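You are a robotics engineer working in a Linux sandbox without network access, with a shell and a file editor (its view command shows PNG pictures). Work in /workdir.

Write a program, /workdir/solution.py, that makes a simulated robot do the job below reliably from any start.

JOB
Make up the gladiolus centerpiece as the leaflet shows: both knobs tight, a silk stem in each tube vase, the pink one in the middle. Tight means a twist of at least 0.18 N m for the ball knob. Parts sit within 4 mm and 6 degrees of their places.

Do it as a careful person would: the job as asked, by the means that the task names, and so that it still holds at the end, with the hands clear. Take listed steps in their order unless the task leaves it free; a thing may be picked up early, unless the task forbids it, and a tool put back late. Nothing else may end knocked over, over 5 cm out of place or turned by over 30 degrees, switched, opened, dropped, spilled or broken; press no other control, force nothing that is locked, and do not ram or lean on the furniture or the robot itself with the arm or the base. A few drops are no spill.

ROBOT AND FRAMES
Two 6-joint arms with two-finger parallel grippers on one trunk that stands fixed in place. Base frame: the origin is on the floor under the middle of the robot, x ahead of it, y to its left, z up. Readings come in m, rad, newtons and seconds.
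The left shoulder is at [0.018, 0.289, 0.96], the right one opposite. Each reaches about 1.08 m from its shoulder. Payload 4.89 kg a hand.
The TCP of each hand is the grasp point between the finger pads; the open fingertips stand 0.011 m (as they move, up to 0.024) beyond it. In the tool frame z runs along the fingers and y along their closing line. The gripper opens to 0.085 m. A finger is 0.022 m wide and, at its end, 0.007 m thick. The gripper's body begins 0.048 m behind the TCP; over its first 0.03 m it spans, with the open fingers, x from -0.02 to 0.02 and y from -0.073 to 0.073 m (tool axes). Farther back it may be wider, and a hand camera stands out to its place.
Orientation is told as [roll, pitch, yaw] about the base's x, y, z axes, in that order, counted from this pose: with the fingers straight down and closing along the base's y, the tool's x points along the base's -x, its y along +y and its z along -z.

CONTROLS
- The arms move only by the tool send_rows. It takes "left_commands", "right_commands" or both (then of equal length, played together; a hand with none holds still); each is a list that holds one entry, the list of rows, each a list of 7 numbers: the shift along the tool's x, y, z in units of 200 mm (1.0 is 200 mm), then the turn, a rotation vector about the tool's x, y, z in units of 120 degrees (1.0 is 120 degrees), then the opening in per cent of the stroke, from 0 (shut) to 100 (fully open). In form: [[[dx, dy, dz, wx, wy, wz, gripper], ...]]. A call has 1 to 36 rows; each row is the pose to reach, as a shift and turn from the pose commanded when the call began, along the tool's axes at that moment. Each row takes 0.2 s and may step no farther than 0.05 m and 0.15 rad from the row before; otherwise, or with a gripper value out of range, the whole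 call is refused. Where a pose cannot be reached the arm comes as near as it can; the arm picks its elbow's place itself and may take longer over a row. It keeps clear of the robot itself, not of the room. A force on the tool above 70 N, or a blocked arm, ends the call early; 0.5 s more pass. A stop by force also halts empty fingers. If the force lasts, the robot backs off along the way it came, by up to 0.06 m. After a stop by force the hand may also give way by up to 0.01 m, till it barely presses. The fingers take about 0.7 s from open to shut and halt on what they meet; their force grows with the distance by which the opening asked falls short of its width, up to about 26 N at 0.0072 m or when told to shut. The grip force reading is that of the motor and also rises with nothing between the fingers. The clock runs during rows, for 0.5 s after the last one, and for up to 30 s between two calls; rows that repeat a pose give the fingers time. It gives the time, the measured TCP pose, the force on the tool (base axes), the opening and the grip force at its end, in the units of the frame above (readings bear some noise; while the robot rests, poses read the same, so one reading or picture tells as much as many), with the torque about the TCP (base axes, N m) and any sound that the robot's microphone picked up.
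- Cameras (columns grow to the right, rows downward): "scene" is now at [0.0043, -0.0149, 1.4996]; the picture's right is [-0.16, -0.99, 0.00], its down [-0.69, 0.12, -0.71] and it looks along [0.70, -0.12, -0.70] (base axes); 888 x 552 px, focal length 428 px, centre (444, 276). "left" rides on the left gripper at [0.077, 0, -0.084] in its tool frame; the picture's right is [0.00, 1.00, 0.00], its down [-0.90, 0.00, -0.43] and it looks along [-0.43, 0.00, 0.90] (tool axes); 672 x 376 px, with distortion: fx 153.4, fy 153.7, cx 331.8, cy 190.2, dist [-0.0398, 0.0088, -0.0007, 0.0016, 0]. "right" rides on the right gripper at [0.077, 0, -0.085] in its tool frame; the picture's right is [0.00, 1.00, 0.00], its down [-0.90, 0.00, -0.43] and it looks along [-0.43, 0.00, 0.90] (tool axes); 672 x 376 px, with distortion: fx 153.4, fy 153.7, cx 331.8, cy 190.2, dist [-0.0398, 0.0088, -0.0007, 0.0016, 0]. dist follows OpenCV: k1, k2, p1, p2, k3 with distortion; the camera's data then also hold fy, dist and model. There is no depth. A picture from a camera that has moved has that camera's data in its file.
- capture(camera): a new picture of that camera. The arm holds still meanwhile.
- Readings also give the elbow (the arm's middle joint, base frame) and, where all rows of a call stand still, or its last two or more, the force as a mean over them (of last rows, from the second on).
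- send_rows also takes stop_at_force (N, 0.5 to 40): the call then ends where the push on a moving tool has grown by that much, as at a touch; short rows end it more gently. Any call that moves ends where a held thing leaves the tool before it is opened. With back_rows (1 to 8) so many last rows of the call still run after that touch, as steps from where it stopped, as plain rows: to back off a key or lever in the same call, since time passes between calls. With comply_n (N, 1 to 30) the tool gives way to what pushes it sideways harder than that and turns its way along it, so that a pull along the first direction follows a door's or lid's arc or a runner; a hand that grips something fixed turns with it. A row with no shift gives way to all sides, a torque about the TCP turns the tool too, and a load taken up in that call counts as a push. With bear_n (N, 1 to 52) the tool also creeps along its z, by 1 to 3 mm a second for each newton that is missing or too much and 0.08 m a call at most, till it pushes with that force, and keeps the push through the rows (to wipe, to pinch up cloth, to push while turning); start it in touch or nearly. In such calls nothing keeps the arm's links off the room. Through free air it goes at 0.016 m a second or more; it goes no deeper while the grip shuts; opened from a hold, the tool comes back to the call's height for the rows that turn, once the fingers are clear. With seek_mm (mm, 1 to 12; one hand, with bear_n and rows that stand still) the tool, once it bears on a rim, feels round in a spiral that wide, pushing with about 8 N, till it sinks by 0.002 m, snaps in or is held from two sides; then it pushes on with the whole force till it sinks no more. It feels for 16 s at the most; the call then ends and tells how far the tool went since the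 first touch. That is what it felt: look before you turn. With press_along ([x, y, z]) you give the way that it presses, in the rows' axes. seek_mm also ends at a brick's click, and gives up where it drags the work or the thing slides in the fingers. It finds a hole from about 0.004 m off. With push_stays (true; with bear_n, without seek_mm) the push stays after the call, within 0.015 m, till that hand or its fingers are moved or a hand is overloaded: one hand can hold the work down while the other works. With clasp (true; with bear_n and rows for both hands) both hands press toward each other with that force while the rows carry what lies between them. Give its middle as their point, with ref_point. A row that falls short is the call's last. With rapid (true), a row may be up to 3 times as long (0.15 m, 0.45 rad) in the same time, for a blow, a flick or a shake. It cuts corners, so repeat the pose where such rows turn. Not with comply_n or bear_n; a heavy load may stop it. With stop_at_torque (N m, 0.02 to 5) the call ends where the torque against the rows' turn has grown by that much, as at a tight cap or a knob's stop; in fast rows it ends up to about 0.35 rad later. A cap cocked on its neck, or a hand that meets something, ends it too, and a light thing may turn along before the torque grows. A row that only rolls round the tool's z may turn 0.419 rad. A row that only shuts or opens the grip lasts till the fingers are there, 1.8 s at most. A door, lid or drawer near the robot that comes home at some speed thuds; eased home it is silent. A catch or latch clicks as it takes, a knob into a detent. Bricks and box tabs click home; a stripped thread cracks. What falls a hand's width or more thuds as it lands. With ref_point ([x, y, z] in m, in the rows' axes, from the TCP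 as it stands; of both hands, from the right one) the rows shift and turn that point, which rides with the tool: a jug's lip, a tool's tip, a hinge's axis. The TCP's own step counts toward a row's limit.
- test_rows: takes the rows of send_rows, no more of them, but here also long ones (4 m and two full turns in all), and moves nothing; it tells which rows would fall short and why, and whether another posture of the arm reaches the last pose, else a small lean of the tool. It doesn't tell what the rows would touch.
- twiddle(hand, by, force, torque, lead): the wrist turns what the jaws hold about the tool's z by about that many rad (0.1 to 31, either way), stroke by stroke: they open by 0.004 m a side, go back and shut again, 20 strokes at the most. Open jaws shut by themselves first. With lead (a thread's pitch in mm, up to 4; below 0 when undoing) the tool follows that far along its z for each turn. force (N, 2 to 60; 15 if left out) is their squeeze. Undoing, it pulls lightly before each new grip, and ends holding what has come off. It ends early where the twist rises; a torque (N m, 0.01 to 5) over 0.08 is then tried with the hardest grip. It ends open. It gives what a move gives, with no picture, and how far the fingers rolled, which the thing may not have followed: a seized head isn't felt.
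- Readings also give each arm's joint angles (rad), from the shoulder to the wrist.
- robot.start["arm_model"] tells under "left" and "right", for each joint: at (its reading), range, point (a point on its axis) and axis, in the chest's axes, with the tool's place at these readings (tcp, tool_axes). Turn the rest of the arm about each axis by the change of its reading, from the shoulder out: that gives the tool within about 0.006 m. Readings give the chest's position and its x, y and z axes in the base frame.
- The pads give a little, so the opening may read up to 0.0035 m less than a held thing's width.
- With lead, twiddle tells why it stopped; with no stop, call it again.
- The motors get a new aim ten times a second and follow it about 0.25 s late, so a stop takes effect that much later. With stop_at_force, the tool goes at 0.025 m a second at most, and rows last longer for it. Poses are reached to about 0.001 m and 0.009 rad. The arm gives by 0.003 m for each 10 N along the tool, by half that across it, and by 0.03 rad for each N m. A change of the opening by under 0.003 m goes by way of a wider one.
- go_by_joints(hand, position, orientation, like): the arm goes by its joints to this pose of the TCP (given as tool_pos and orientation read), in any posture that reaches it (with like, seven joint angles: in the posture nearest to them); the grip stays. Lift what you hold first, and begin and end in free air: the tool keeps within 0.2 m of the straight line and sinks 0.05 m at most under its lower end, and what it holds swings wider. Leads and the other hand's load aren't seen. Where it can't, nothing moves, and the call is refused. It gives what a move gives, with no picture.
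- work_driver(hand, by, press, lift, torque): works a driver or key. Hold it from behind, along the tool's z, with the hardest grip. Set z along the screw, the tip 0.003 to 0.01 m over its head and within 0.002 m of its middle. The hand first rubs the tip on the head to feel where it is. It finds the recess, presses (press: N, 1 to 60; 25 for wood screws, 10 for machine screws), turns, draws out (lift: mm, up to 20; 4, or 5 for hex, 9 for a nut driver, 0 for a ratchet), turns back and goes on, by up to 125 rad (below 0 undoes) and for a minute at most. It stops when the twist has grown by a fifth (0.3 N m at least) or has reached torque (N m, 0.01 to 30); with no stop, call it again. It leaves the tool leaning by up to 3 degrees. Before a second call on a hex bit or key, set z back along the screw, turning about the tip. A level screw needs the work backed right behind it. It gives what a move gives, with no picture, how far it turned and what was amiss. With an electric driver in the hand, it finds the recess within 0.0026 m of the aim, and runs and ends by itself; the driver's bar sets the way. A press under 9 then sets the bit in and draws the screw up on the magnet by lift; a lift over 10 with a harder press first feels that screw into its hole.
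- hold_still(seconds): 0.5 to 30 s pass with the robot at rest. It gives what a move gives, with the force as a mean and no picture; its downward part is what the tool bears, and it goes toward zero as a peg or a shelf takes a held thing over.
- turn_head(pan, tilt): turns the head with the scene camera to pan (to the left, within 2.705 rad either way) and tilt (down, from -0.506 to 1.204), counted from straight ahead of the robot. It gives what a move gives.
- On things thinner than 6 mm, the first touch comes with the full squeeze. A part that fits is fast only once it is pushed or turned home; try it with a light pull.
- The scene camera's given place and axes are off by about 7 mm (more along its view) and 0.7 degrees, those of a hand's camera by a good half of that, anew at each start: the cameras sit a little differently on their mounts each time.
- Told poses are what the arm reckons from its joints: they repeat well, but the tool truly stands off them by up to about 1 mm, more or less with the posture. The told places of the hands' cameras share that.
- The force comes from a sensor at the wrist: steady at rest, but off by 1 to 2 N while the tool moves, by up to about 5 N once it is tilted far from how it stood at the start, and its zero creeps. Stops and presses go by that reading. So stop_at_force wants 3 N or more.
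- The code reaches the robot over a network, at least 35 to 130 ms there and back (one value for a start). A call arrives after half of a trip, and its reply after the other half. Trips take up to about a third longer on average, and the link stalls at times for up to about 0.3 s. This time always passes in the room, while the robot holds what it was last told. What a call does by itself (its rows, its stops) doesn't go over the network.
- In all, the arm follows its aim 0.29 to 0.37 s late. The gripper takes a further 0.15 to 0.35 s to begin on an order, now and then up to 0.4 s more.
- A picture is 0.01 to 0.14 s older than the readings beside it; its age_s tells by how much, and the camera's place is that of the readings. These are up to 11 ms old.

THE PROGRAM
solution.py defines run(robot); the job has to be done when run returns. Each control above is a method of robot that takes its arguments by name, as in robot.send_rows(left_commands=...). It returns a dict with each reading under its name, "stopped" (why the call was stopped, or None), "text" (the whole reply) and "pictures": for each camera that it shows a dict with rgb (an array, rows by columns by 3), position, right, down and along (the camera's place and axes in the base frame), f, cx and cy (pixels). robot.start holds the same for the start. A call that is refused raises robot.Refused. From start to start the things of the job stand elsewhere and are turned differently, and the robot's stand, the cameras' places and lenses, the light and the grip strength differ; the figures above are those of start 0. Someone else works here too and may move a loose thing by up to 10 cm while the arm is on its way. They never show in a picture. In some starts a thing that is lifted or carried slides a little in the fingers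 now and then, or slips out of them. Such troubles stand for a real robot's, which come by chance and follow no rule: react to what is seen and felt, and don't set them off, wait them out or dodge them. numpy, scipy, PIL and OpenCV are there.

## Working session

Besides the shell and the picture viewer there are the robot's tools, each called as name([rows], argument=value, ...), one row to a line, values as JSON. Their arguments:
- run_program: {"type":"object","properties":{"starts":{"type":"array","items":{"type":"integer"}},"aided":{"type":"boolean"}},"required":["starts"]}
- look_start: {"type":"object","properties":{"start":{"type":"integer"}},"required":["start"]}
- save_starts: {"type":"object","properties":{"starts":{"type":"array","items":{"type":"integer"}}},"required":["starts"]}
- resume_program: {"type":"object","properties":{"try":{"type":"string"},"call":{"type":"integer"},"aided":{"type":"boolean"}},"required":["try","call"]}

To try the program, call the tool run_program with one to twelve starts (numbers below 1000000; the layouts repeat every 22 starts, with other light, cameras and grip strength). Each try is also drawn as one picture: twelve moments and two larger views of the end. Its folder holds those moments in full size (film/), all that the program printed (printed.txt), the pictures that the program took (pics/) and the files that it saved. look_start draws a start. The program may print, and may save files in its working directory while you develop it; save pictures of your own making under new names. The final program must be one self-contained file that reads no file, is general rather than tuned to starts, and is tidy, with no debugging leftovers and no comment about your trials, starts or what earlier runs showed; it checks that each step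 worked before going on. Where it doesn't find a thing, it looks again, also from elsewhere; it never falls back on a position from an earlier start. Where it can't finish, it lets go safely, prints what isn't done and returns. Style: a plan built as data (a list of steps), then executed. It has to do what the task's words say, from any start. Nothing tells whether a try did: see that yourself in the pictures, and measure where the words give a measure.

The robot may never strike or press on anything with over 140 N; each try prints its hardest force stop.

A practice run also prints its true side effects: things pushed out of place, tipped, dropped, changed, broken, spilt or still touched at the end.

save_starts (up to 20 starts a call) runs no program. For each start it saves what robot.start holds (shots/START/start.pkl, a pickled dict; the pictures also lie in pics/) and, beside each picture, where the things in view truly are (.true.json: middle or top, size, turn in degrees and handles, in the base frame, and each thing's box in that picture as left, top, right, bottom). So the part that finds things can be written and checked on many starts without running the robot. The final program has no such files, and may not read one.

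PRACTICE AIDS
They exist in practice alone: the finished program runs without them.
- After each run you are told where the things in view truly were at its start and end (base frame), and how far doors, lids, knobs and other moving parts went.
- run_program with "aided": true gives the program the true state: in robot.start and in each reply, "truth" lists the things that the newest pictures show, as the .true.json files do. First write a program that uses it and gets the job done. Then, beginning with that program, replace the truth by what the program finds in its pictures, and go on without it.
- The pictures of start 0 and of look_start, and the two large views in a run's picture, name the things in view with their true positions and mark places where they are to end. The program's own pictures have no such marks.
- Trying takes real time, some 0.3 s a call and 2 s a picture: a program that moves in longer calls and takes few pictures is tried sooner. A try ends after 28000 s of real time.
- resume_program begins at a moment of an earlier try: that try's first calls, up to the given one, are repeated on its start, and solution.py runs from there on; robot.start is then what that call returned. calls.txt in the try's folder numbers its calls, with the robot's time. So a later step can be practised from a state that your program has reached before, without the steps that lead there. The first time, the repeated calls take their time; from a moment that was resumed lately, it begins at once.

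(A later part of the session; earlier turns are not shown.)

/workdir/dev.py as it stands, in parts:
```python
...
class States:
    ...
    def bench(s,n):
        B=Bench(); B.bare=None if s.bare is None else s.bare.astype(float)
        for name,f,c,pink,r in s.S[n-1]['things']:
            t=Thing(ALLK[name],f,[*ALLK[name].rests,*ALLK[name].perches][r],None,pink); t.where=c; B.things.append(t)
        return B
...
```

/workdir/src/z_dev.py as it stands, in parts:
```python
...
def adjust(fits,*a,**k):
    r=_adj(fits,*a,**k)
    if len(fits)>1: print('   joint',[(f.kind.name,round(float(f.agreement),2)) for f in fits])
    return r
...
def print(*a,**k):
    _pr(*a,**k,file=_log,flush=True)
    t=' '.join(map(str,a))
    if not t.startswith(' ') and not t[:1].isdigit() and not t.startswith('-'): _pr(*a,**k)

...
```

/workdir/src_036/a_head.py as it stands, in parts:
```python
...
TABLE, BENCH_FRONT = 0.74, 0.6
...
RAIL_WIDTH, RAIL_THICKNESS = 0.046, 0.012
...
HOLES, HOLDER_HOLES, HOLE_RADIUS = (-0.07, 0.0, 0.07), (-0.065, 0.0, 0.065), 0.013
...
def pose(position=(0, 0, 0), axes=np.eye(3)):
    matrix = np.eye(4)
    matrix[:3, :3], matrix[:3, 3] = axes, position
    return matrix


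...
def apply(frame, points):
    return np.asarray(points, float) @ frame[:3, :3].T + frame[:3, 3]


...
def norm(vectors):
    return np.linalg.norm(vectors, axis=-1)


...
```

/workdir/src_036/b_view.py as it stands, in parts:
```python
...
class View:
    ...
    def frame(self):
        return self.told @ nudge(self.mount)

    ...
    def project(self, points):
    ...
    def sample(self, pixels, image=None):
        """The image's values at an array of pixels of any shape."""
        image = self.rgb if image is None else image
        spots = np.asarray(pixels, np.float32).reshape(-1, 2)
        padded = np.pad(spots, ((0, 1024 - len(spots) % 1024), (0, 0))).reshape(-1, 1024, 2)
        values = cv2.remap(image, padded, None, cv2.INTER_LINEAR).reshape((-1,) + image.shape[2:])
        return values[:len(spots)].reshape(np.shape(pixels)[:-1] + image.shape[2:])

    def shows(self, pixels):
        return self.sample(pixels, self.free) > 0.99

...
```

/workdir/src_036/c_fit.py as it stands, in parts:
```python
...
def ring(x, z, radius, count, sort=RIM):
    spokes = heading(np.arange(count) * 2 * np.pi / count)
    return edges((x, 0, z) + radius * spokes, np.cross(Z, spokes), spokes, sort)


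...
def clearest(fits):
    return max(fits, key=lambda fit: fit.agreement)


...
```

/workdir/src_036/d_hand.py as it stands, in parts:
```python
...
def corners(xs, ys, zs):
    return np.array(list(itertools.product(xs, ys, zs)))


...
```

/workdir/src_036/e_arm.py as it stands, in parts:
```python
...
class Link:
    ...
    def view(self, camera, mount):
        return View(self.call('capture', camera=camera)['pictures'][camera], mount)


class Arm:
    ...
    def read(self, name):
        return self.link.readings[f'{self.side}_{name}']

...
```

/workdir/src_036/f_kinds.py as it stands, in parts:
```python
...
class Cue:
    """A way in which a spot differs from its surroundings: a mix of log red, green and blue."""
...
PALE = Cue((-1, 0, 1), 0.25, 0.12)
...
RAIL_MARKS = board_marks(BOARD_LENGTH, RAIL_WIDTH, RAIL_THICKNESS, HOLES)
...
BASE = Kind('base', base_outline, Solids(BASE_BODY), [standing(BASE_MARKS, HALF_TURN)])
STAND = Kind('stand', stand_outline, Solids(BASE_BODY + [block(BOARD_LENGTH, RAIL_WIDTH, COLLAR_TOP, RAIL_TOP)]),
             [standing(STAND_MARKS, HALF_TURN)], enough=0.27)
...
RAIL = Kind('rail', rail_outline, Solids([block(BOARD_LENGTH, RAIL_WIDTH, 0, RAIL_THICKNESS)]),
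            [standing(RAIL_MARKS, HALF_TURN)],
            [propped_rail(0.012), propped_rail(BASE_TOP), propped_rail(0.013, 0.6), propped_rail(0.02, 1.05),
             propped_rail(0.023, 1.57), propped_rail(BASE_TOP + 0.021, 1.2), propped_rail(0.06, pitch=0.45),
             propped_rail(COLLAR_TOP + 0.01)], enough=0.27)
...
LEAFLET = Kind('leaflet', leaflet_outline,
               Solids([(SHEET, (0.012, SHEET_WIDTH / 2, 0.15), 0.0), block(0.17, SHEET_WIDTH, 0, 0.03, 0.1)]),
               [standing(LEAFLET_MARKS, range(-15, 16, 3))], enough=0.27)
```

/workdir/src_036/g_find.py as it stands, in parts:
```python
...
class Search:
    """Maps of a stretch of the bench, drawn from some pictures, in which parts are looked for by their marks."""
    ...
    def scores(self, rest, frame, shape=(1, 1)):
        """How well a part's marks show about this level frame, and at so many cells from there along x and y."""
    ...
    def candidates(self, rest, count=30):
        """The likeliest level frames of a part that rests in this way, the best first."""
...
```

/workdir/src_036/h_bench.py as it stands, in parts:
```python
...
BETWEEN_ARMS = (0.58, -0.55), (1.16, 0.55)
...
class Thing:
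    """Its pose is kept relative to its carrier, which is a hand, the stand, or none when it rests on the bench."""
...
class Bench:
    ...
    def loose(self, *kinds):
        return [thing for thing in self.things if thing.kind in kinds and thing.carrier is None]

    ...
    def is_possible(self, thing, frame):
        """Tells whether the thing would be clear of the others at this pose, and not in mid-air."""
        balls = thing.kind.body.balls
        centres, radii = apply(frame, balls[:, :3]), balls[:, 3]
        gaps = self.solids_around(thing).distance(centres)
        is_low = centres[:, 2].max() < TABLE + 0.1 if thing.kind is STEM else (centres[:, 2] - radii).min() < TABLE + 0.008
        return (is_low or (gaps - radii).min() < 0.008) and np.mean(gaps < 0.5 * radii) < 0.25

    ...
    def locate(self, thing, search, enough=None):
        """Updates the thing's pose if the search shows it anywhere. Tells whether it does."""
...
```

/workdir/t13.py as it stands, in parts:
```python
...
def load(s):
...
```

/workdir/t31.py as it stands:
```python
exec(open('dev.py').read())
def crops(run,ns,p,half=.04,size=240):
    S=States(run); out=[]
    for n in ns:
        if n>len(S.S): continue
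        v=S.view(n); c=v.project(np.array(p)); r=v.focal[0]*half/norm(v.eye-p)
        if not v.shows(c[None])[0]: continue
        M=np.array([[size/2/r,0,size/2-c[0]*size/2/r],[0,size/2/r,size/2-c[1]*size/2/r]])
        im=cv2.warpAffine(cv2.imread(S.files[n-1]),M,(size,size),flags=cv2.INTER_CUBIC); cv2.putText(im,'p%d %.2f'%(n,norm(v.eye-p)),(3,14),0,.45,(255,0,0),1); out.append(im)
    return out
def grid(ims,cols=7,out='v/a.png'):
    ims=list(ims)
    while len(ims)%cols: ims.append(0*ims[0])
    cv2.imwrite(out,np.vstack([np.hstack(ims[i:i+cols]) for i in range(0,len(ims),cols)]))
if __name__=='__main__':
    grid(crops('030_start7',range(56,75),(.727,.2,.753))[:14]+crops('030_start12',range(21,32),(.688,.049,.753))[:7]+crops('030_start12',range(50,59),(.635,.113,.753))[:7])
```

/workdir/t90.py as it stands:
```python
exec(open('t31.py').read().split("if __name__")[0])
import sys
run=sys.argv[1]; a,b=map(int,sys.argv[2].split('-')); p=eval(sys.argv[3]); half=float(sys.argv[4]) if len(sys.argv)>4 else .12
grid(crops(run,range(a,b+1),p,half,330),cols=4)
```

```bash
cd /workdir && grep -n "FORCED\|best knob\|SOUND\|proper\|take" runs/036_start103/log.txt | cut -c1-170; echo; grep -n -B8 -A3 "proper" runs/036_start103/log.txt runs/036_start110/log.txt | cut -d: -f2- | cut -c1-210; echo; sed -n 23,110p runs/036_start109/log.txt | grep -v "best stem\|best knob\|best tube" | cut -c1-170
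```

```text
21:   best knob 0.77 ('(0.7950 0.1753 0.7400 y0.0)', 0) 
22:   best knob 0.64 ('(0.7254 0.0082 0.7400 y0.0)', 0) 
24:  56.5  take rail right c0.3 p0.15 x-0.002 r0.00 (0.8660 -0.0865 0.7398 y16.3) -> (0.8010 -0.2753 0.8480 y24.9) cpu 29
33: 122.3  FORCED DROP rail [ 0.804 -0.247  0.905] call 37
46:   best knob 0.74 ('(0.7948 0.1754 0.7400 y0.0)', 0) 
47:   best knob 0.66 ('(0.7254 0.0081 0.7400 y0.0)', 0) 
48: 175.9  take rail right c2.3 p-0.15 x0.002 r0.00 (0.7910 -0.2457 0.7659 y71.1) -> (0.8008 -0.2753 0.8480 y24.9) cpu 38
60: 230.8  take knob right c3.0 p0.00 x0.000 r0.00 (0.7254 0.0081 0.7400 y0.0) -> (0.9083 -0.2257 0.8601 y-155.2) cpu 39
65: 254.8  FORCED DROP knob [ 0.814 -0.043  0.95 ] call 90
66: 256.6   SOUND heard: thud
77:   best knob 0.77 ('(0.7949 0.1753 0.7400 y0.0)', 0) 
78:   best knob 0.65 ('(0.8139 -0.0428 0.7400 y0.0)', 0) 
79: 310.2  take knob right c2.9 p0.00 x0.000 r0.00 (0.8139 -0.0428 0.7400 y0.0) -> (0.9083 -0.2259 0.8598 y-155.2) cpu 48
84: 344.8   SOUND heard: thud
87: 349.0   SOUND heard: thud, thud
97:   best knob 0.77 ('(0.7950 0.1753 0.7400 y0.0)', 0) 
98:   best knob 0.00 None 
99:   best knob 0.00 None 
100: 396.0  take knob left c5.3 p0.00 x0.000 r0.00 (0.7950 0.1753 0.7400 y0.0) -> (0.7500 -0.0200 0.7400 y0.0) cpu 73
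105: 451.6  FORCED DROP knob [ 0.75  -0.02   0.792] call 157
116:   best knob 0.53 ('(0.7501 -0.0217 0.7400 y0.0)', 0) 
117:   best knob 0.00 None 
118:   best knob 0.00 None 
119: 512.8  take knob right c2.7 p0.00 x0.000 r0.00 (0.7501 -0.0217 0.7400 y0.0) -> (0.9081 -0.2258 0.8600 y-155.2) cpu 115
136: 774.5  take tube vase right c1.3 p0.00 x0.000 r0.00 (0.6479 -0.0258 0.7400 y0.0) -> (0.8663 -0.2455 0.7521 y-156.6) cpu 117
141: 806.4  FORCED DROP tube vase [ 0.788 -0.166  0.999] call 225
142: 808.2   SOUND heard: thud
153:   best knob 0.00 None 
154:   best knob 0.00 None 
155: 860.8  take tube vase right c1.3 p0.00 x0.000 r0.00 (0.7873 -0.1665 0.7400 y0.0) -> (0.8661 -0.2456 0.7519 y-156.5) cpu 150
162: 920.4  FORCED DROP tube vase [ 0.867 -0.306  1.001] call 259
163: 922.1   SOUND heard: thud
173:   best knob 0.00 None 
174:   best knob 0.00 None 
175: 973.4  take tube vase right c0.7 p0.00 x0.000 r0.00 (0.8655 -0.2449 0.7663 y-156.5) -> None cpu 184
179:stand a tube vase in the far hole: the right hand got no proper grip on the tube vase
190:   best knob 0.00 None 
191:   best knob 0.00 None 
192:1080.5  take tube vase right c1.6 p0.40 x-0.002 r0.00 (0.8683 0.0173 0.7400 y0.0) -> (0.8660 -0.2456 0.7518 y-156.5) cpu 218
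209:1178.2  take tube vase right c1.6 p0.00 x0.000 r0.00 (0.8659 -0.3058 0.7400 y0.0) -> (0.8018 -0.2731 0.7520 y-156.6) cpu 219
231:   best knob 0.00 None 
232:   best knob 0.00 None 

runs/036_start103/log.txt-171-   best stem 0.78 ('(0.6449 -0.5763 0.7770 b-0 t0.00)', 0) PINK
runs/036_start103/log.txt-172-   best stem 0.74 ('(0.6450 -0.5012 0.7770 b0 t0.00)', 0) 
runs/036_start103/log.txt-173-   best knob 0.00 None 
runs/036_start103/log.txt-174-   best knob 0.00 None 
runs/036_start103/log.txt-175- 973.4  take tube vase right c0.7 p0.00 x0.000 r0.00 (0.8655 -0.2449 0.7663 y-156.5) -> None cpu 184
runs/036_start103/log.txt-176-1009.6   confirm p98 stand True a0.71 n197 d0.5 (0.8021 -0.2731 0.7400 y-156.5)
runs/036_start103/log.txt-177-1018.6   confirm p99 stand True a0.72 n145 d0.1 (0.8020 -0.2731 0.7400 y-156.5)
runs/036_start103/log.txt-178-1023.8   gripped w0.0000 22.5 [-0.8  0.4 -0.2] call 290
179:stand a tube vase in the far hole: the right hand got no proper grip on the tube vase
runs/036_start103/log.txt-180-   best stand 0.48 ('(0.8018 -0.2735 0.7398 y23.5)', 0) 
runs/036_start103/log.txt-181-1080.5   in place p108 tube vase False a0.22 n403 [-1.  0. -2.] a0.17 n413 [-1.  0.  6.] a0.32 n506 [-1.  0. 14.] a0.30 n510 [ 0.  0. 14.] a0.30 n512 [-0.  1. 14.] a0.29 n493 [-1. 
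runs/036_start103/log.txt-182-   best tube holder 0.91 ('(0.8596 0.0949 0.7399 y-0.1)', 0) 
--
runs/036_start110/log.txt-136-   best stem 0.67 ('(0.6504 -0.6319 0.7771 b7 t0.00)', 0) PINK
runs/036_start110/log.txt-137-   best stem 0.64 ('(0.6315 -0.4829 0.7771 b7 t0.00)', 0) 
runs/036_start110/log.txt-138-   best knob 0.47 ('(0.8409 -0.2324 0.7400 y0.0)', 0) 
runs/036_start110/log.txt-139-   best knob 0.00 None 
runs/036_start110/log.txt-140- 770.7  take tube vase right c0.7 p0.00 x0.000 r0.00 (0.8617 -0.2966 0.7668 y172.0) -> None cpu 122
runs/036_start110/log.txt-141- 801.0   confirm p77 stand True a0.73 n185 d0.3 (0.7926 -0.2872 0.7402 y171.9)
runs/036_start110/log.txt-142- 809.9   confirm p78 stand True a0.72 n138 d0.2 (0.7927 -0.2870 0.7402 y171.9)
runs/036_start110/log.txt-143- 814.8   gripped w0.0000 18.6 [ 0.3 -0.8  0.7] call 239
144:stand a tube vase in the far hole: the right hand got no proper grip on the tube vase
runs/036_start110/log.txt-145-   best stand 0.43 ('(0.7928 -0.2872 0.7401 y172.0)', 0) 
runs/036_start110/log.txt-146- 866.0   in place p86 tube vase False a0.19 n256 [ 0.  0. -1.] a0.20 n263 [0. 0. 6.] a0.35 n344 [ 0.  1. 14.] a0.28 n317 [ 1.  0. 14.] a0.32 n331 [ 0.  1. 14.] a0.34 n337 [-0.  1. 
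runs/036_start110/log.txt-147-   best tube holder 0.79 ('(0.8599 0.0949 0.7399 y-0.1)', 0) 

  55.0 STEP set the rail on the posts call 21
  55.0  take rail left c1.6 p0.45 x-0.041 r0.00 (0.9302 0.2990 0.7400 y165.9) -> (0.8251 -0.1937 0.8477 y-1.2) cpu 28
  88.8   confirm p10 rail True a0.94 n208 d0.7 (0.9306 0.2992 0.7400 y165.8)
  97.5   confirm p11 rail True a0.94 n208 d0.2 (0.9305 0.2994 0.7399 y165.8)
 103.0   gripped w0.0461 33.3 [ 0.9 -0.2 -0.6] call 30
 106.3   in hand p12 a0.86 n183 [0.2 0.5 0.1] [ 0. -0. -2.] 
 114.6   in hand p13 a0.82 n183 [0.2 0.6 0. ] [ 1. -0. -2.] 
 114.6   confirm p13 base True a0.92 n141 d0.4 (0.8253 -0.1936 0.7395 y-1.1)
 118.1  FORCED DROP rail [ 0.825 -0.193  0.948] call 35
set the rail on the posts: the rail was dropped on purpose
   best stand 0.00 None 
   best base 0.36 ('(0.8251 -0.1937 0.7397 y178.8)', 0) 
   best rail 0.00 None 
   best rail 0.00 None 
set the rail on the posts: no such rail is in sight
   best stand 0.00 None 
   best base 0.00 None 
set the rail on the posts: the base is not in sight
   best stand 0.00 None 
   best base 0.00 None 
set the rail on the posts: the base is not in sight
   best stand 0.00 None 
   best base 0.40 ('(0.8250 -0.1939 0.7398 y-1.2)', 0) 
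   best rail 0.00 None 
   best rail 0.27 ('(0.8251 -0.1940 0.8645 b89 t0.82)', 8) 
 363.6  take rail right c7.4 p0.15 x-0.002 r0.00 (0.8251 -0.1940 0.8645 b89 t0.82) -> (0.8250 -0.1939 0.8478 y-1.2) cpu 89
 394.1   confirm p50 rail True a0.66 n208 d0.4 (0.8250 -0.1937 0.8645 b89 t0.82)
 402.7   confirm p51 rail True a0.70 n196 d0.0 (0.8251 -0.1937 0.8645 b89 t0.82)
 408.2   gripped w0.0461 33.1 [ 0.  -0.7  0.1] call 127
 411.5   in hand p52 a0.68 n160 [0.5 0.1 0.1] [ 0. -0. -1.] 
 416.2   in hand p53 a0.80 n160 [-0.1  0.   0.4] [-0. -0. -1.] 
 416.2   confirm p53 base True a0.91 n200 d0.3 (0.8250 -0.1939 0.7398 y-1.3)
 420.9   in hand p54 a0.81 n161 [-0.1  0.1  0.4] [-0.  0. -2.] 
 420.9   confirm p54 base True a0.00 n0 d0.0 (0.8250 -0.1939 0.7398 y-1.3)
 422.3  FORCED DROP rail [ 0.821 -0.207  0.911] call 134
set the rail on the posts: the rail was dropped on purpose
   best stand 0.00 None 
   best base 0.81 ('(0.8252 -0.1939 0.7396 y-1.3)', 0) 
   best rail 0.00 None 
   best rail 0.00 None 
set the rail on the posts: no such rail is in sight
GAVE UP set the rail on the posts
   best base 0.82 ('(0.8250 -0.1939 0.7397 y-1.2)', 0) 
   best rail 0.00 None 
   best rail 0.00 None 
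all found at the end: False
end t550 cpu 136 calls 176 pics 72
```

```bash
cd /workdir && python3 - <<'E'
import re,glob
two=[]
for f in sorted(glob.glob('runs/03[2-6]_start*/log.txt')):
    for l in open(f):
        if 'in place' in l and 'tube vase' in l:
            m=re.findall(r'a(\d\.\d\d) n(\d+) \[([^\]]*)\]',l)
            if not m: continue
            b=max(m,key=lambda x:float(x[0])); n=int(b[1]); v=l.split('tube vase')[1].split()[0]
            if len(m)>1 and n>240: print(f[5:18],l.split()[3],v,b)
            elif len(m)>1: two.append((float(b[0]),f[5:17],l.split()[3],v))
two.sort(); print(len(two),two[:8])
E
```

```text
032_start20/l p65 False ('0.30', '330', '-0.8  0.2 15.4')
033_start2/lo p86 False ('0.31', '345', ' 0.  -0.5 14.3')
033_start2/lo p95 False ('0.29', '350', '-1.  -3.  13.2')
033_start2/lo p105 False ('0.40', '429', '-2.3 -4.9 12.5')
033_start2/lo p114 False ('0.24', '319', '-0.2 -1.  14.7')
033_start2/lo p123 False ('0.42', '401', '-1.8 -4.6 12.9')
033_start2/lo p132 False ('0.33', '394', ' 0.1 -0.4 14.1')
033_start2/lo p141 False ('0.30', '338', '-0.6 -1.6 14.1')
033_start2/lo p150 False ('0.36', '416', '-1.8 -4.1 11.8')
033_start2/lo p159 False ('0.33', '290', ' 0.9 -3.6  6.5')
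033_start2/lo p168 False ('0.29', '427', '-0.8 -2.4 14.2')
033_start2/lo p177 False ('0.35', '396', '-0.8 -3.9  9.7')
033_start2/lo p186 False ('0.29', '324', '-0.6 -1.4 14.8')
033_start2/lo p195 False ('0.40', '408', '-2.3 -5.1 12.3')
033_start2/lo p204 False ('0.33', '317', ' 0.3 -2.9  9.4')
033_start2/lo p213 False ('0.29', '331', '-1.1 -3.1 12.8')
034_start44/l p60 False ('0.31', '314', ' 0.  1. 14.')
034_start46/l p60 True ('0.61', '377', '-0.  0. -0.')
034_start50/l p68 True ('0.74', '383', ' 0.  0. -0.')
034_start52/l p67 True ('0.66', '364', ' 0. -0. -1.')
034_start54/l p62 True ('0.55', '437', ' 7.  7. 14.')
035_start61/l p69 True ('0.67', '377', ' 3. -1. -0.')
036_start100/ p76 False ('0.33', '367', '-1. -0. 14.')
036_start100/ p88 False ('0.28', '292', '-1. -0. 14.')
036_start101/ p78 True ('0.65', '385', ' 1. -0. -1.')
036_start101/ p92 False ('0.26', '435', '10.  0. 14.')
036_start102/ p86 False ('0.22', '445', ' 1.  1. 14.')
036_start102/ p98 False ('0.32', '381', ' 1.  0. 14.')
036_start103/ p84 False ('0.28', '504', '-1.  0. 14.')
036_start103/ p97 True ('0.38', '394', '-0.  1. 14.')
036_start103/ p108 False ('0.33', '508', '-1. -0. 14.')
036_start104/ p62 False ('0.23', '494', '-1. -0. 14.')
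036_start104/ p74 False ('0.30', '465', ' 0. -1. 14.')
036_start105/ p97 False ('0.29', '295', '-0. -1. 14.')
036_start105/ p111 True ('0.64', '274', '-1. -0. 13.')
036_start106/ p73 False ('0.24', '533', '-0. -0. 15.')
036_start106/ p86 True ('0.62', '489', '-9.  2. 14.')
036_start107/ p86 True ('0.63', '264', '3. 0. 0.')
036_start107/ p100 True ('0.59', '401', ' 3. -2. -0.')
036_start108/ p72 True ('0.64', '442', ' 6.  1. 13.')
036_start108/ p92 False ('0.26', '377', '-2.  4. 16.')
036_start110/ p76 True ('0.40', '389', '-0.  0. 15.')
036_start110/ p86 False ('0.35', '344', ' 0.  1. 14.')
036_start110/ p98 False ('0.37', '293', ' 0.  1. 14.')
036_start111/ p82 False ('0.33', '413', '-1. -0. 15.')
036_start111/ p96 True ('0.57', '495', '-7.  8. 14.')
240 [(0.0, '032_start13/', 'p75', 'None'), (0.0, '032_start13/', 'p77', 'None'), (0.0, '032_start13/', 'p77', 'None'), (0.0, '032_start7/l', 'p92', 'None'), (0.0, '033_start0/l', 'p75', 'None'), (0.0, '033_start1/l', 'p75', 'None'), (0.0, '033_start14/', 'p75', 'None'), (0.0, '033_start14/', 'p77', 'None')]
```

```bash
cd /workdir && python3 t90.py 036_start109 55-72 "(.82,-.27,.77)" .17
```

```text
(no output)
```

View /workdir/v/a.png

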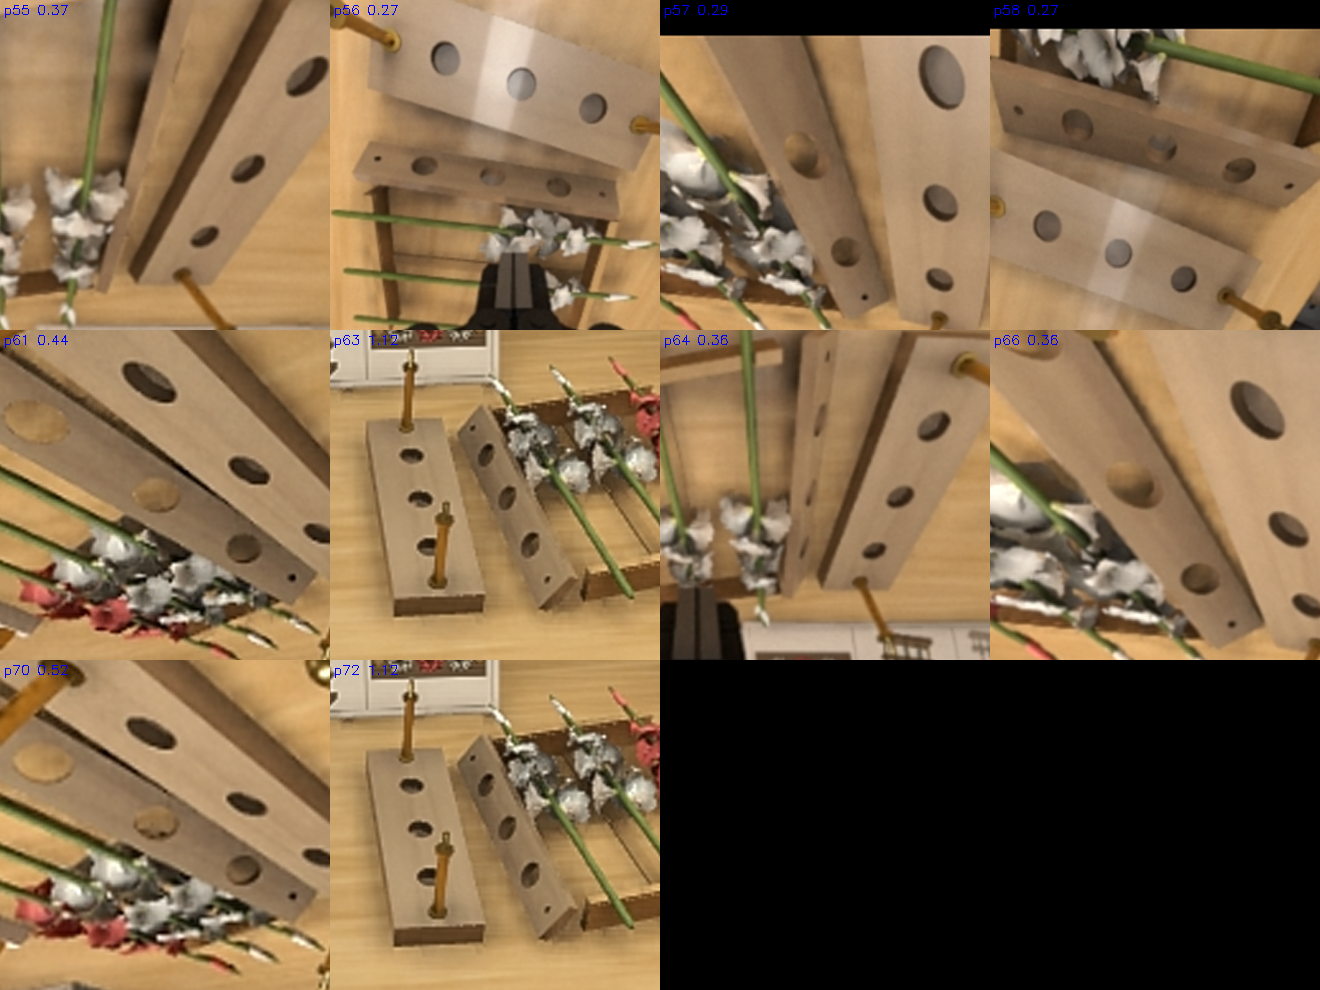

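```bash
cd /workdir && cat t80.py; python3 t80.py 036_start109:55 036_start109:64 036_start109:14 036_start109:23 036_start109:32 | cut -c1-220
```

```text
exec(open('t36.py').read().split("if __name__=='__main__':\n  for s")[0])
def rails(run,ns):
    S=States(run); V=[S.view(n) for n in ns]; B=S.bench(ns[0]); B.things=[t for t in B.things if t.kind in(BASE,STAND,LEAFLET)]
    near=Search(V,*BETWEEN_ARMS); B.locate(B.loose(BASE,STAND)[0],near)
    t=Thing(RAIL,pose(),RAIL.rests[0])
    for i,r in enumerate([*RAIL.rests,*RAIL.perches]):
        t0=time.time(); b=B.best_place(t,near,[r],.05); 
        print(i,'%.2f'%b[0],b[1] is not None and (np.round(b[1][:3,3],3),np.round(Rotation.from_matrix(b[1][:3,:3]).as_euler('ZYX'),2),'score %.2f'%near.scores(r,r.under(b[1])).item()),'%.1fs'%(time.time()-t0))
    return S,V,B
if __name__=='__main__':
    for a in sys.argv[1:]:
        run,n=a.split(':'); print(a); rails(run,range(int(n),int(n)+9))
036_start109:55
0 0.07 (array([0.933, 0.2  , 0.74 ]), array([0.09, 0.  , 0.  ]), 'score 0.44') 0.8s
1 0.11 (array([ 0.87 , -0.34 ,  0.749]), array([ 1.28, -0.03, -0.05]), 'score 0.37') 0.6s
2 0.13 (array([ 0.858, -0.334,  0.766]), array([ 1.28, -0.01,  0.09]), 'score 0.47') 1.2s
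3 0.14 (array([0.859, 0.195, 0.754]), array([0.02, 0.06, 0.05]), 'score 0.46') 1.6s
4 0.11 (array([0.86 , 0.206, 0.762]), array([-0.03, -0.02,  0.89]), 'score 0.59') 2.5s
5 0.11 (array([0.926, 0.209, 0.763]), array([-0.02, -0.01,  1.5 ]), 'score 0.53') 0.8s
6 0.12 (array([ 0.96 , -0.368,  0.783]), array([-1.43,  0.03,  1.5 ]), 'score 0.38') 2.8s
7 0.11 (array([ 0.887, -0.337,  0.799]), array([-1.76,  0.46, -0.01]), 'score 0.35') 4.6s
8 0.08 (array([ 0.663, -0.113,  0.858]), array([1.78, 0.03, 0.03]), 'score 0.42') 1.2s
036_start109:64
0 0.13 (array([ 0.904, -0.422,  0.74 ]), array([0.82, 0.  , 0.  ]), 'score 0.39') 0.8s
1 0.11 (array([ 0.867, -0.346,  0.752]), array([ 1.23, -0.07,  0.1 ]), 'score 0.38') 0.8s
2 0.14 (array([ 0.823, -0.328,  0.77 ]), array([ 1.73, -0.03,  0.09]), 'score 0.47') 1.2s
3 0.15 (array([0.86 , 0.192, 0.753]), array([-3.14, -0.03,  0.25]), 'score 0.57') 1.8s
4 0.11 (array([0.86 , 0.182, 0.757]), array([ 3.14, -0.  ,  1.13]), 'score 0.54') 1.7s
5 0.10 (array([0.864, 0.206, 0.767]), array([-0.03,  0.05,  1.51]), 'score 0.49') 1.3s
6 0.14 (array([ 0.919, -0.364,  0.786]), array([-1.42,  0.02,  0.95]), 'score 0.38') 2.6s
7 0.12 (array([ 0.852, -0.401,  0.796]), array([1.44, 0.45, 0.07]), 'score 0.40') 5.7s
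8 0.07 (array([1.138, 0.054, 0.86 ]), array([ 0.21, -0.  , -0.05]), 'score 0.31') 1.7s
036_start109:14
0 0.07 (array([0.937, 0.2  , 0.74 ]), array([0.09, 0.  , 0.  ]), 'score 0.42') 0.9s
1 0.10 (array([ 0.92 , -0.36 ,  0.755]), array([ 1.09, -0.01, -0.18]), 'score 0.33') 0.7s
2 0.09 (array([ 0.858, -0.337,  0.766]), array([ 1.76, -0.01,  0.07]), 'score 0.35') 1.3s
3 0.16 (array([0.86 , 0.193, 0.753]), array([-3.13, -0.06,  0.16]), 'score 0.52') 2.0s
4 0.10 (array([0.862, 0.184, 0.755]), array([-3.12, -0.02,  1.1 ]), 'score 0.52') 1.7s
5 0.08 (array([0.863, 0.209, 0.769]), array([-0.03,  0.04,  1.54]), 'score 0.40') 1.4s
6 0.10 (array([ 0.861, -0.335,  0.786]), array([-1.46, -0.01,  1.28]), 'score 0.37') 2.5s
7 0.13 (array([ 0.831, -0.346,  0.801]), array([-1.1 ,  0.48, -0.03]), 'score 0.42') 4.2s
8 0.10 (array([ 0.835, -0.194,  0.855]), array([-0.02, -0.02, -0.29]), 'score 0.30') 1.5s
036_start109:23
0 0.08 (array([0.934, 0.202, 0.74 ]), array([0.08, 0.  , 0.  ]), 'score 0.42') 0.8s
1 0.10 (array([ 0.957, -0.361,  0.755]), array([ 1.84, -0.  ,  0.17]), 'score 0.34') 0.4s
2 0.10 (array([ 0.956, -0.365,  0.757]), array([ 1.78, -0.06,  0.21]), 'score 0.32') 1.1s
3 0.13 (array([0.86 , 0.191, 0.753]), array([-3.11, -0.04,  0.34]), 'score 0.57') 2.1s
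4 0.11 (array([0.857, 0.206, 0.763]), array([0.09, 0.07, 0.92]), 'score 0.53') 1.9s
5 0.12 (array([0.925, 0.209, 0.763]), array([-0.02, -0.  ,  1.57]), 'score 0.51') 0.7s
6 0.09 (array([ 0.949, -0.358,  0.79 ]), array([-1.52, -0.  ,  1.37]), 'score 0.37') 2.9s
7 0.08 (array([ 1.096, -0.3  ,  0.795]), array([ 3.11,  0.41, -0.26]), 'score 0.35') 3.9s
8 0.08 (array([ 0.827, -0.188,  0.859]), array([3.08, 0.03, 0.12]), 'score 0.33') 1.3s
036_start109:32
0 0.08 (array([0.933, 0.2  , 0.74 ]), array([0.09, 0.  , 0.  ]), 'score 0.42') 0.7s
1 0.08 (array([ 0.96 , -0.365,  0.754]), array([1.75, 0.02, 0.2 ]), 'score 0.28') 0.6s
2 0.09 (array([ 0.905, -0.351,  0.765]), array([ 1.01,  0.01, -0.05]), 'score 0.39') 1.0s
3 0.14 (array([0.864, 0.197, 0.751]), array([ 0.03,  0.05, -0.  ]), 'score 0.49') 1.3s
4 0.10 (array([0.862, 0.209, 0.754]), array([0.06, 0.05, 0.79]), 'score 0.52') 2.1s
5 0.10 (array([0.86 , 0.207, 0.766]), array([-0.02,  0.07,  1.45]), 'score 0.54') 1.0s
6 0.07 (array([ 0.859, -0.329,  0.788]), array([-1.32, -0.01,  1.35]), 'score 0.32') 2.5s
7 0.12 (array([ 1.056, -0.126,  0.797]), array([ 1.45,  0.48, -0.04]), 'score 0.41') 4.5s
8 0.16 (array([ 0.825, -0.194,  0.865]), array([ 3.12, -0.  ,  0.62]), 'score 0.21') 1.0s
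```

```bash
cd /workdir && python3 - <<'E'
import re,glob
for f in sorted(glob.glob('runs/03[2-6]_start*/log.txt')):
    L=open(f).read().split('\n'); last=0; out=[]
    for i,l in enumerate(L):
        m=re.search(r' p(\d+) ',l)
        if m and ('confirm' in l or 'in hand' in l or 'in place' in l): last=int(m.group(1))
        if 'rail' in l and ('slipped' in l or 'on purpose' in l):
            b=[x.strip() for x in L[i:i+8] if 'best rail' in x]
            print(f[5:17],'after p%d'%last,[x[10:70] for x in b])
E
```

```text
033_start3/l after p12 ["0.86 ('(0.6973 0.0978 0.7399 y94.7)', 0)"]
034_start45/ after p12 ["0.61 ('(0.8299 -0.2445 0.7400 y44.9)', 0)"]
035_start58/ after p13 ["0.78 ('(0.7495 0.1188 0.7403 y177.0)', 0)"]
035_start62/ after p11 ["0.90 ('(0.8096 -0.0134 0.7397 y162.7)', 0)"]
035_start67/ after p12 ["0.86 ('(0.7737 -0.0044 0.7396 y5.5)', 0)"]
035_start67/ after p25 ['0.00 None', '0.00 None']
036_start100 after p14 ["0.79 ('(0.6807 -0.0998 0.7399 y68.1)', 0)"]
036_start101 after p14 ['0.00 None', "0.62 ('(0.8115 -0.0563 0.7486 b-85 t0.93)', 3)"]
036_start102 after p14 ["0.81 ('(0.8608 -0.0587 0.7397 y169.7)', 0)"]
036_start103 after p14 ['0.00 None', "0.80 ('(0.7910 -0.2457 0.7659 y71.1)', 2)"]
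036_start104 after p14 ["0.80 ('(0.8549 -0.0994 0.7395 y63.4)', 0)"]
036_start105 after p14 ["0.66 ('(0.8063 -0.0142 0.7398 y91.7)', 0)"]
036_start106 after p14 []
036_start107 after p14 ["0.53 ('(0.9054 -0.1284 0.7399 y88.4)', 0)"]
036_start107 after p26 ["0.57 ('(0.9117 -0.1271 0.7398 y94.5)', 0)"]
036_start108 after p14 ["0.78 ('(0.8915 -0.0373 0.7399 y117.1)', 0)"]
036_start109 after p13 ['0.00 None', '0.00 None']
036_start109 after p54 ['0.00 None', '0.00 None']
036_start110 after p14 ["0.76 ('(0.8012 -0.1648 0.7399 y173.7)', 0)"]
036_start111 after p14 ["0.60 ('(0.8466 -0.2436 0.7399 y41.0)', 0)"]
```

```bash
cd /workdir && cat > t92.py <<'E'
exec(open('t36.py').read().rsplit('if __name__',1)[0])
def E(x,y,z,yaw,pitch,roll): return pose((x,y,z),Rotation.from_euler('ZYX',[yaw,pitch,roll]).as_matrix())
CASES=[('035_start67',26,None),('035_start67',35,None),('035_start67',44,None),('036_start101',15,None),('036_start103',15,None)]+[('036_start109',n,[E(.825,-.194,.8645,3.12,0,.62)]) for n in (14,23,32,41)]+\
 [('036_start109',n,[E(.82,-.288,.763,np.radians(-174),0,r)@pose(-.006*Z) for r in (-1.2,-1,-.8,.8,1,1.2)]) for n in (55,64)]
out=[]
for run,n,G in CASES:
    S=States(run); V=[S.view(k) for k in range(n,n+9)]; B=S.bench(n); B.things=[t for t in B.things if t.kind in(BASE,STAND,LEAFLET)]
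    t=Thing(RAIL,pose(),RAIL.rests[0])
    if G is None:
        near=Search(V,*BETWEEN_ARMS); B.locate(B.loose(BASE)[0],near); B.locate(t,near); G=[t.frame]
    fit=clearest(adjust([B.fit(t,V,g,{0:.02,1:.02,2:.01,3:.3,4:.1,5:.2},g)]) for g in G)
    print(run,n,'%.2f'%fit.agreement,np.round(fit.frame[:3,3],3),np.round(Rotation.from_matrix(fit.frame[:3,:3]).as_euler('ZYX'),2))
    out.append((run,n,fit.frame))
pickle.dump(out,open('v/hardrails.pkl','wb'))
E
python3 t92.py
```

```text
035_start67 26 0.79 [ 0.802 -0.218  0.753] [0.78 0.   0.61]
035_start67 35 0.81 [ 0.802 -0.218  0.753] [0.78 0.   0.61]
035_start67 44 0.81 [ 0.802 -0.218  0.753] [0.77 0.   0.6 ]
036_start101 15 0.86 [ 0.812 -0.056  0.749] [0.09 0.   0.37]
036_start103 15 0.93 [ 0.791 -0.246  0.766] [ 1.24 -0.   -0.  ]
036_start109 14 0.74 [ 0.825 -0.194  0.864] [ 3.12 -0.    0.62]
036_start109 23 0.81 [ 0.825 -0.194  0.864] [3.12 0.   0.61]
036_start109 32 0.76 [ 0.825 -0.194  0.865] [ 3.12 -0.    0.62]
036_start109 41 0.82 [ 0.825 -0.194  0.865] [ 3.12 -0.    0.62]
036_start109 55 0.72 [ 0.821 -0.293  0.759] [-3.03  0.    0.98]
036_start109 64 0.78 [ 0.821 -0.293  0.759] [-3.03 -0.    0.99]
```

```bash
cd /workdir && cat > t93.py <<'E'
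exec(open('t36.py').read().rsplit('if __name__',1)[0])
C=pickle.load(open('v/hardrails.pkl','rb'))
_c=Search.contrast
EDGE=Cue((9,9,9),0,0)
LEVEL=float(sys.argv[1])
def contrast(self,view,cue,height):
    if cue is not EDGE: return _c(self,view,cue,height)
    points=self.grid+height*Z; pixels=view.project(points); shown=view.shows(pixels)
    logs=np.log(view.sample(pixels)+8); g=np.hypot(*np.gradient(logs,axis=(0,1))).max(-1)
    return np.clip(cv2.dilate(g,np.ones((2,2)))/LEVEL,0,1), shown*view.focal[0]/(norm(points-view.eye)+.15)
Search.contrast=contrast
top=RAIL_THICKNESS
rims=np.vstack([ring(x,top,.0125,8)[:,:3] for x in HOLES]); sides=corners(np.linspace(-.12,.12,7),(-.023,.023),(top,))
between=corners((-.098,-.035,.035,.098),(-.009,0,.009),(top,)); holes=np.vstack([ring(x,top,.006,4)[:,:3] for x in HOLES])
face=corners(np.linspace(-.45,.45,14)*.27,(-.018,.018),(top,)); beside=corners(np.linspace(-.4,.4,5)*.27,(-.033,.033),(top,))
M={'old':RAIL_MARKS,
   'edge':[(EDGE,1,rims),(EDGE,.5,sides),(EDGE,-1.2,between)],
   'edge+pale':[(EDGE,1,rims),(EDGE,.5,sides),(EDGE,-1.2,between),(PALE,.5,between)]}
for run,n,T in C:
    S=States(run); V=[S.view(k) for k in range(n,n+9)]; B=S.bench(n); B.things=[t for t in B.things if t.kind in(BASE,STAND,LEAFLET)]
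    near=Search(V,*BETWEEN_ARMS); t=Thing(RAIL,pose(),RAIL.rests[0]); row=[]
    for name,marks in M.items():
        best=[]
        for r in [*RAIL.rests,*RAIL.perches]:
            if abs(TABLE+r.height-T[2,3])>.02 or abs(r.poses[0][2,2]-T[2,2])>.35: continue
            rest=replace(r,marks=[(c,w,apply(r.poses[0],p)) for c,w,p in marks])
            cand=[s for s in near.candidates(rest) if B.is_possible(t,s@rest.poses[0])]
            for k,s in enumerate(cand):
                f=s@rest.poses[0]
                if norm((f-T)[:3,3])<.02 and abs(f[:3,0]@T[:3,0])>.99 and f[:3,2]@T[:3,2]>.8: best.append((k,round(near.scores(rest,s).item(),2),round(near.scores(rest,cand[0 if k else 1]).item(),2))); break
        row.append('%s %s'%(name,min(best) if best else None))
    print(run,n,' | '.join(row),flush=True)
E
python3 t93.py .08 & python3 t93.py .05 > v/o2.txt; wait; cat v/o2.txt
```

```text
Traceback (most recent call last):
  File "/workdir/t93.py", line 30, in <module>
    if norm((f-T)[:3,3])<.02 and abs(f[:3,0]@T[:3,0])>.99 and f[:3,2]@T[:3,2]>.8: best.append((k,round(near.scores(rest,s).item(),2),round(near.scores(rest,cand[0 if k else 1]).item(),2))); break
                                                                                                                                                            ~~~~^^^^^^^^^^^^^^^
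IndexError: list index out of range
Traceback (most recent call last):
  File "/workdir/t93.py", line 30, in <module>
    if norm((f-T)[:3,3])<.02 and abs(f[:3,0]@T[:3,0])>.99 and f[:3,2]@T[:3,2]>.8: best.append((k,round(near.scores(rest,s).item(),2),round(near.scores(rest,cand[0 if k else 1]).item(),2))); break
                                                                                                                                                            ~~~~^^^^^^^^^^^^^^^
IndexError: list index out of range
```

```bash
cd /workdir && sed -i 's/cand\[0 if k else 1\]/cand[0 if k else min(1,len(cand)-1)]/' t93.py; python3 t93.py .08 & python3 t93.py .05 > v/o2.txt; wait; cat v/o2.txt
```

```text
035_start67 26 old (0, 0.42, 0.42) | edge (0, 0.41, 0.38) | edge+pale (0, 0.43, 0.41)
035_start67 35 old (2, 0.48, 0.56) | edge (0, 0.39, 0.38) | edge+pale (0, 0.4, 0.4)
035_start67 44 old (2, 0.56, 0.58) | edge (0, 0.47, 0.46) | edge+pale (0, 0.49, 0.48)
036_start101 15 old (0, 0.61, 0.48) | edge (0, 0.61, 0.56) | edge+pale (0, 0.63, 0.54)
036_start103 15 old (0, 0.87, 0.65) | edge (0, 0.8, 0.65) | edge+pale (0, 0.81, 0.65)
036_start109 14 old (0, 0.4, 0.39) | edge (0, 0.59, 0.5) | edge+pale (0, 0.5, 0.44)
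036_start109 23 old (0, 0.44, 0.35) | edge (0, 0.59, 0.54) | edge+pale (0, 0.51, 0.51)
036_start109 32 old (3, 0.33, 0.37) | edge (0, 0.6, 0.5) | edge+pale (0, 0.5, 0.44)
036_start109 41 old (0, 0.47, 0.45) | edge (0, 0.65, 0.53) | edge+pale (0, 0.56, 0.47)
036_start109 55 old (13, 0.37, 0.55) | edge (0, 0.57, 0.51) | edge+pale (1, 0.47, 0.5)
036_start109 64 old (5, 0.47, 0.53) | edge (0, 0.58, 0.52) | edge+pale (1, 0.47, 0.49)
035_start67 26 old (0, 0.42, 0.42) | edge (11, 0.38, 0.42) | edge+pale (3, 0.43, 0.49)
035_start67 35 old (2, 0.48, 0.56) | edge (4, 0.38, 0.41) | edge+pale (5, 0.41, 0.43)
035_start67 44 old (2, 0.56, 0.58) | edge (14, 0.37, 0.44) | edge+pale (13, 0.41, 0.47)
036_start101 15 old (0, 0.61, 0.48) | edge (0, 0.53, 0.51) | edge+pale (0, 0.57, 0.52)
036_start103 15 old (0, 0.87, 0.65) | edge (0, 0.75, 0.63) | edge+pale (0, 0.76, 0.64)
036_start109 14 old (0, 0.4, 0.39) | edge (0, 0.54, 0.47) | edge+pale (0, 0.46, 0.44)
036_start109 23 old (0, 0.44, 0.35) | edge (1, 0.52, 0.55) | edge+pale (2, 0.46, 0.51)
036_start109 32 old (3, 0.33, 0.37) | edge (0, 0.55, 0.46) | edge+pale (0, 0.46, 0.44)
036_start109 41 old (0, 0.47, 0.45) | edge (0, 0.6, 0.53) | edge+pale (0, 0.52, 0.47)
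036_start109 55 old (13, 0.37, 0.55) | edge (5, 0.45, 0.48) | edge+pale None
036_start109 64 old (5, 0.47, 0.53) | edge (1, 0.47, 0.49) | edge+pale None
```

```bash
cd /workdir && sed -e 's/cv2.dilate(g,np.ones((2,2)))/g/' -e "s/'old':RAIL_MARKS,/'e1':[(EDGE,1,rims),(EDGE,.5,sides),(EDGE,-1.5,between)],/" -e "s/'edge+pale':.*/'edge+dark':[(EDGE,1,rims),(EDGE,.5,sides),(EDGE,-1.2,between),(DARK,.3,holes),(DARK,-.3,between)]}/" t93.py > t94.py; python3 t94.py .08 & python3 t94.py .11 > v/o2.txt; wait; cat v/o2.txt
```

```text
035_start67 26 e1 (0, 0.36, 0.32) | edge (0, 0.45, 0.4) | edge+dark (0, 0.47, 0.42)
035_start67 35 e1 (0, 0.34, 0.3) | edge (0, 0.42, 0.39) | edge+dark (0, 0.45, 0.42)
035_start67 44 e1 (0, 0.44, 0.4) | edge (0, 0.38, 0.38) | edge+dark (0, 0.41, 0.39)
036_start101 15 e1 (0, 0.54, 0.48) | edge (0, 0.6, 0.54) | edge+dark (0, 0.63, 0.55)
036_start103 15 e1 (0, 0.8, 0.62) | edge (0, 0.83, 0.65) | edge+dark (0, 0.85, 0.66)
036_start109 14 e1 (0, 0.52, 0.41) | edge (0, 0.56, 0.47) | edge+dark (0, 0.54, 0.46)
036_start109 23 e1 (0, 0.5, 0.5) | edge (0, 0.55, 0.53) | edge+dark (0, 0.55, 0.53)
036_start109 32 e1 (0, 0.52, 0.4) | edge (0, 0.57, 0.47) | edge+dark (0, 0.53, 0.44)
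036_start109 41 e1 (0, 0.55, 0.48) | edge (0, 0.6, 0.53) | edge+dark (0, 0.59, 0.52)
036_start109 55 e1 (0, 0.47, 0.46) | edge (0, 0.54, 0.52) | edge+dark (0, 0.54, 0.5)
036_start109 64 e1 (0, 0.48, 0.42) | edge (0, 0.54, 0.48) | edge+dark (0, 0.54, 0.48)
035_start67 26 e1 (0, 0.38, 0.34) | edge (0, 0.44, 0.4) | edge+dark (0, 0.47, 0.42)
035_start67 35 e1 (0, 0.34, 0.32) | edge (0, 0.41, 0.38) | edge+dark (0, 0.45, 0.41)
035_start67 44 e1 (0, 0.41, 0.39) | edge (0, 0.37, 0.37) | edge+dark (0, 0.4, 0.39)
036_start101 15 e1 (0, 0.55, 0.47) | edge (0, 0.59, 0.51) | edge+dark (0, 0.61, 0.53)
036_start103 15 e1 (0, 0.81, 0.62) | edge (0, 0.83, 0.64) | edge+dark (0, 0.85, 0.65)
036_start109 14 e1 (0, 0.52, 0.42) | edge (0, 0.55, 0.47) | edge+dark (0, 0.53, 0.46)
036_start109 23 e1 (0, 0.5, 0.46) | edge (0, 0.54, 0.49) | edge+dark (0, 0.53, 0.49)
036_start109 32 e1 (0, 0.52, 0.41) | edge (0, 0.56, 0.46) | edge+dark (0, 0.51, 0.42)
036_start109 41 e1 (0, 0.55, 0.44) | edge (0, 0.58, 0.48) | edge+dark (0, 0.57, 0.5)
036_start109 55 e1 (0, 0.47, 0.46) | edge (0, 0.53, 0.51) | edge+dark (0, 0.53, 0.5)
036_start109 64 e1 (0, 0.48, 0.41) | edge (0, 0.53, 0.46) | edge+dark (0, 0.53, 0.48)
```

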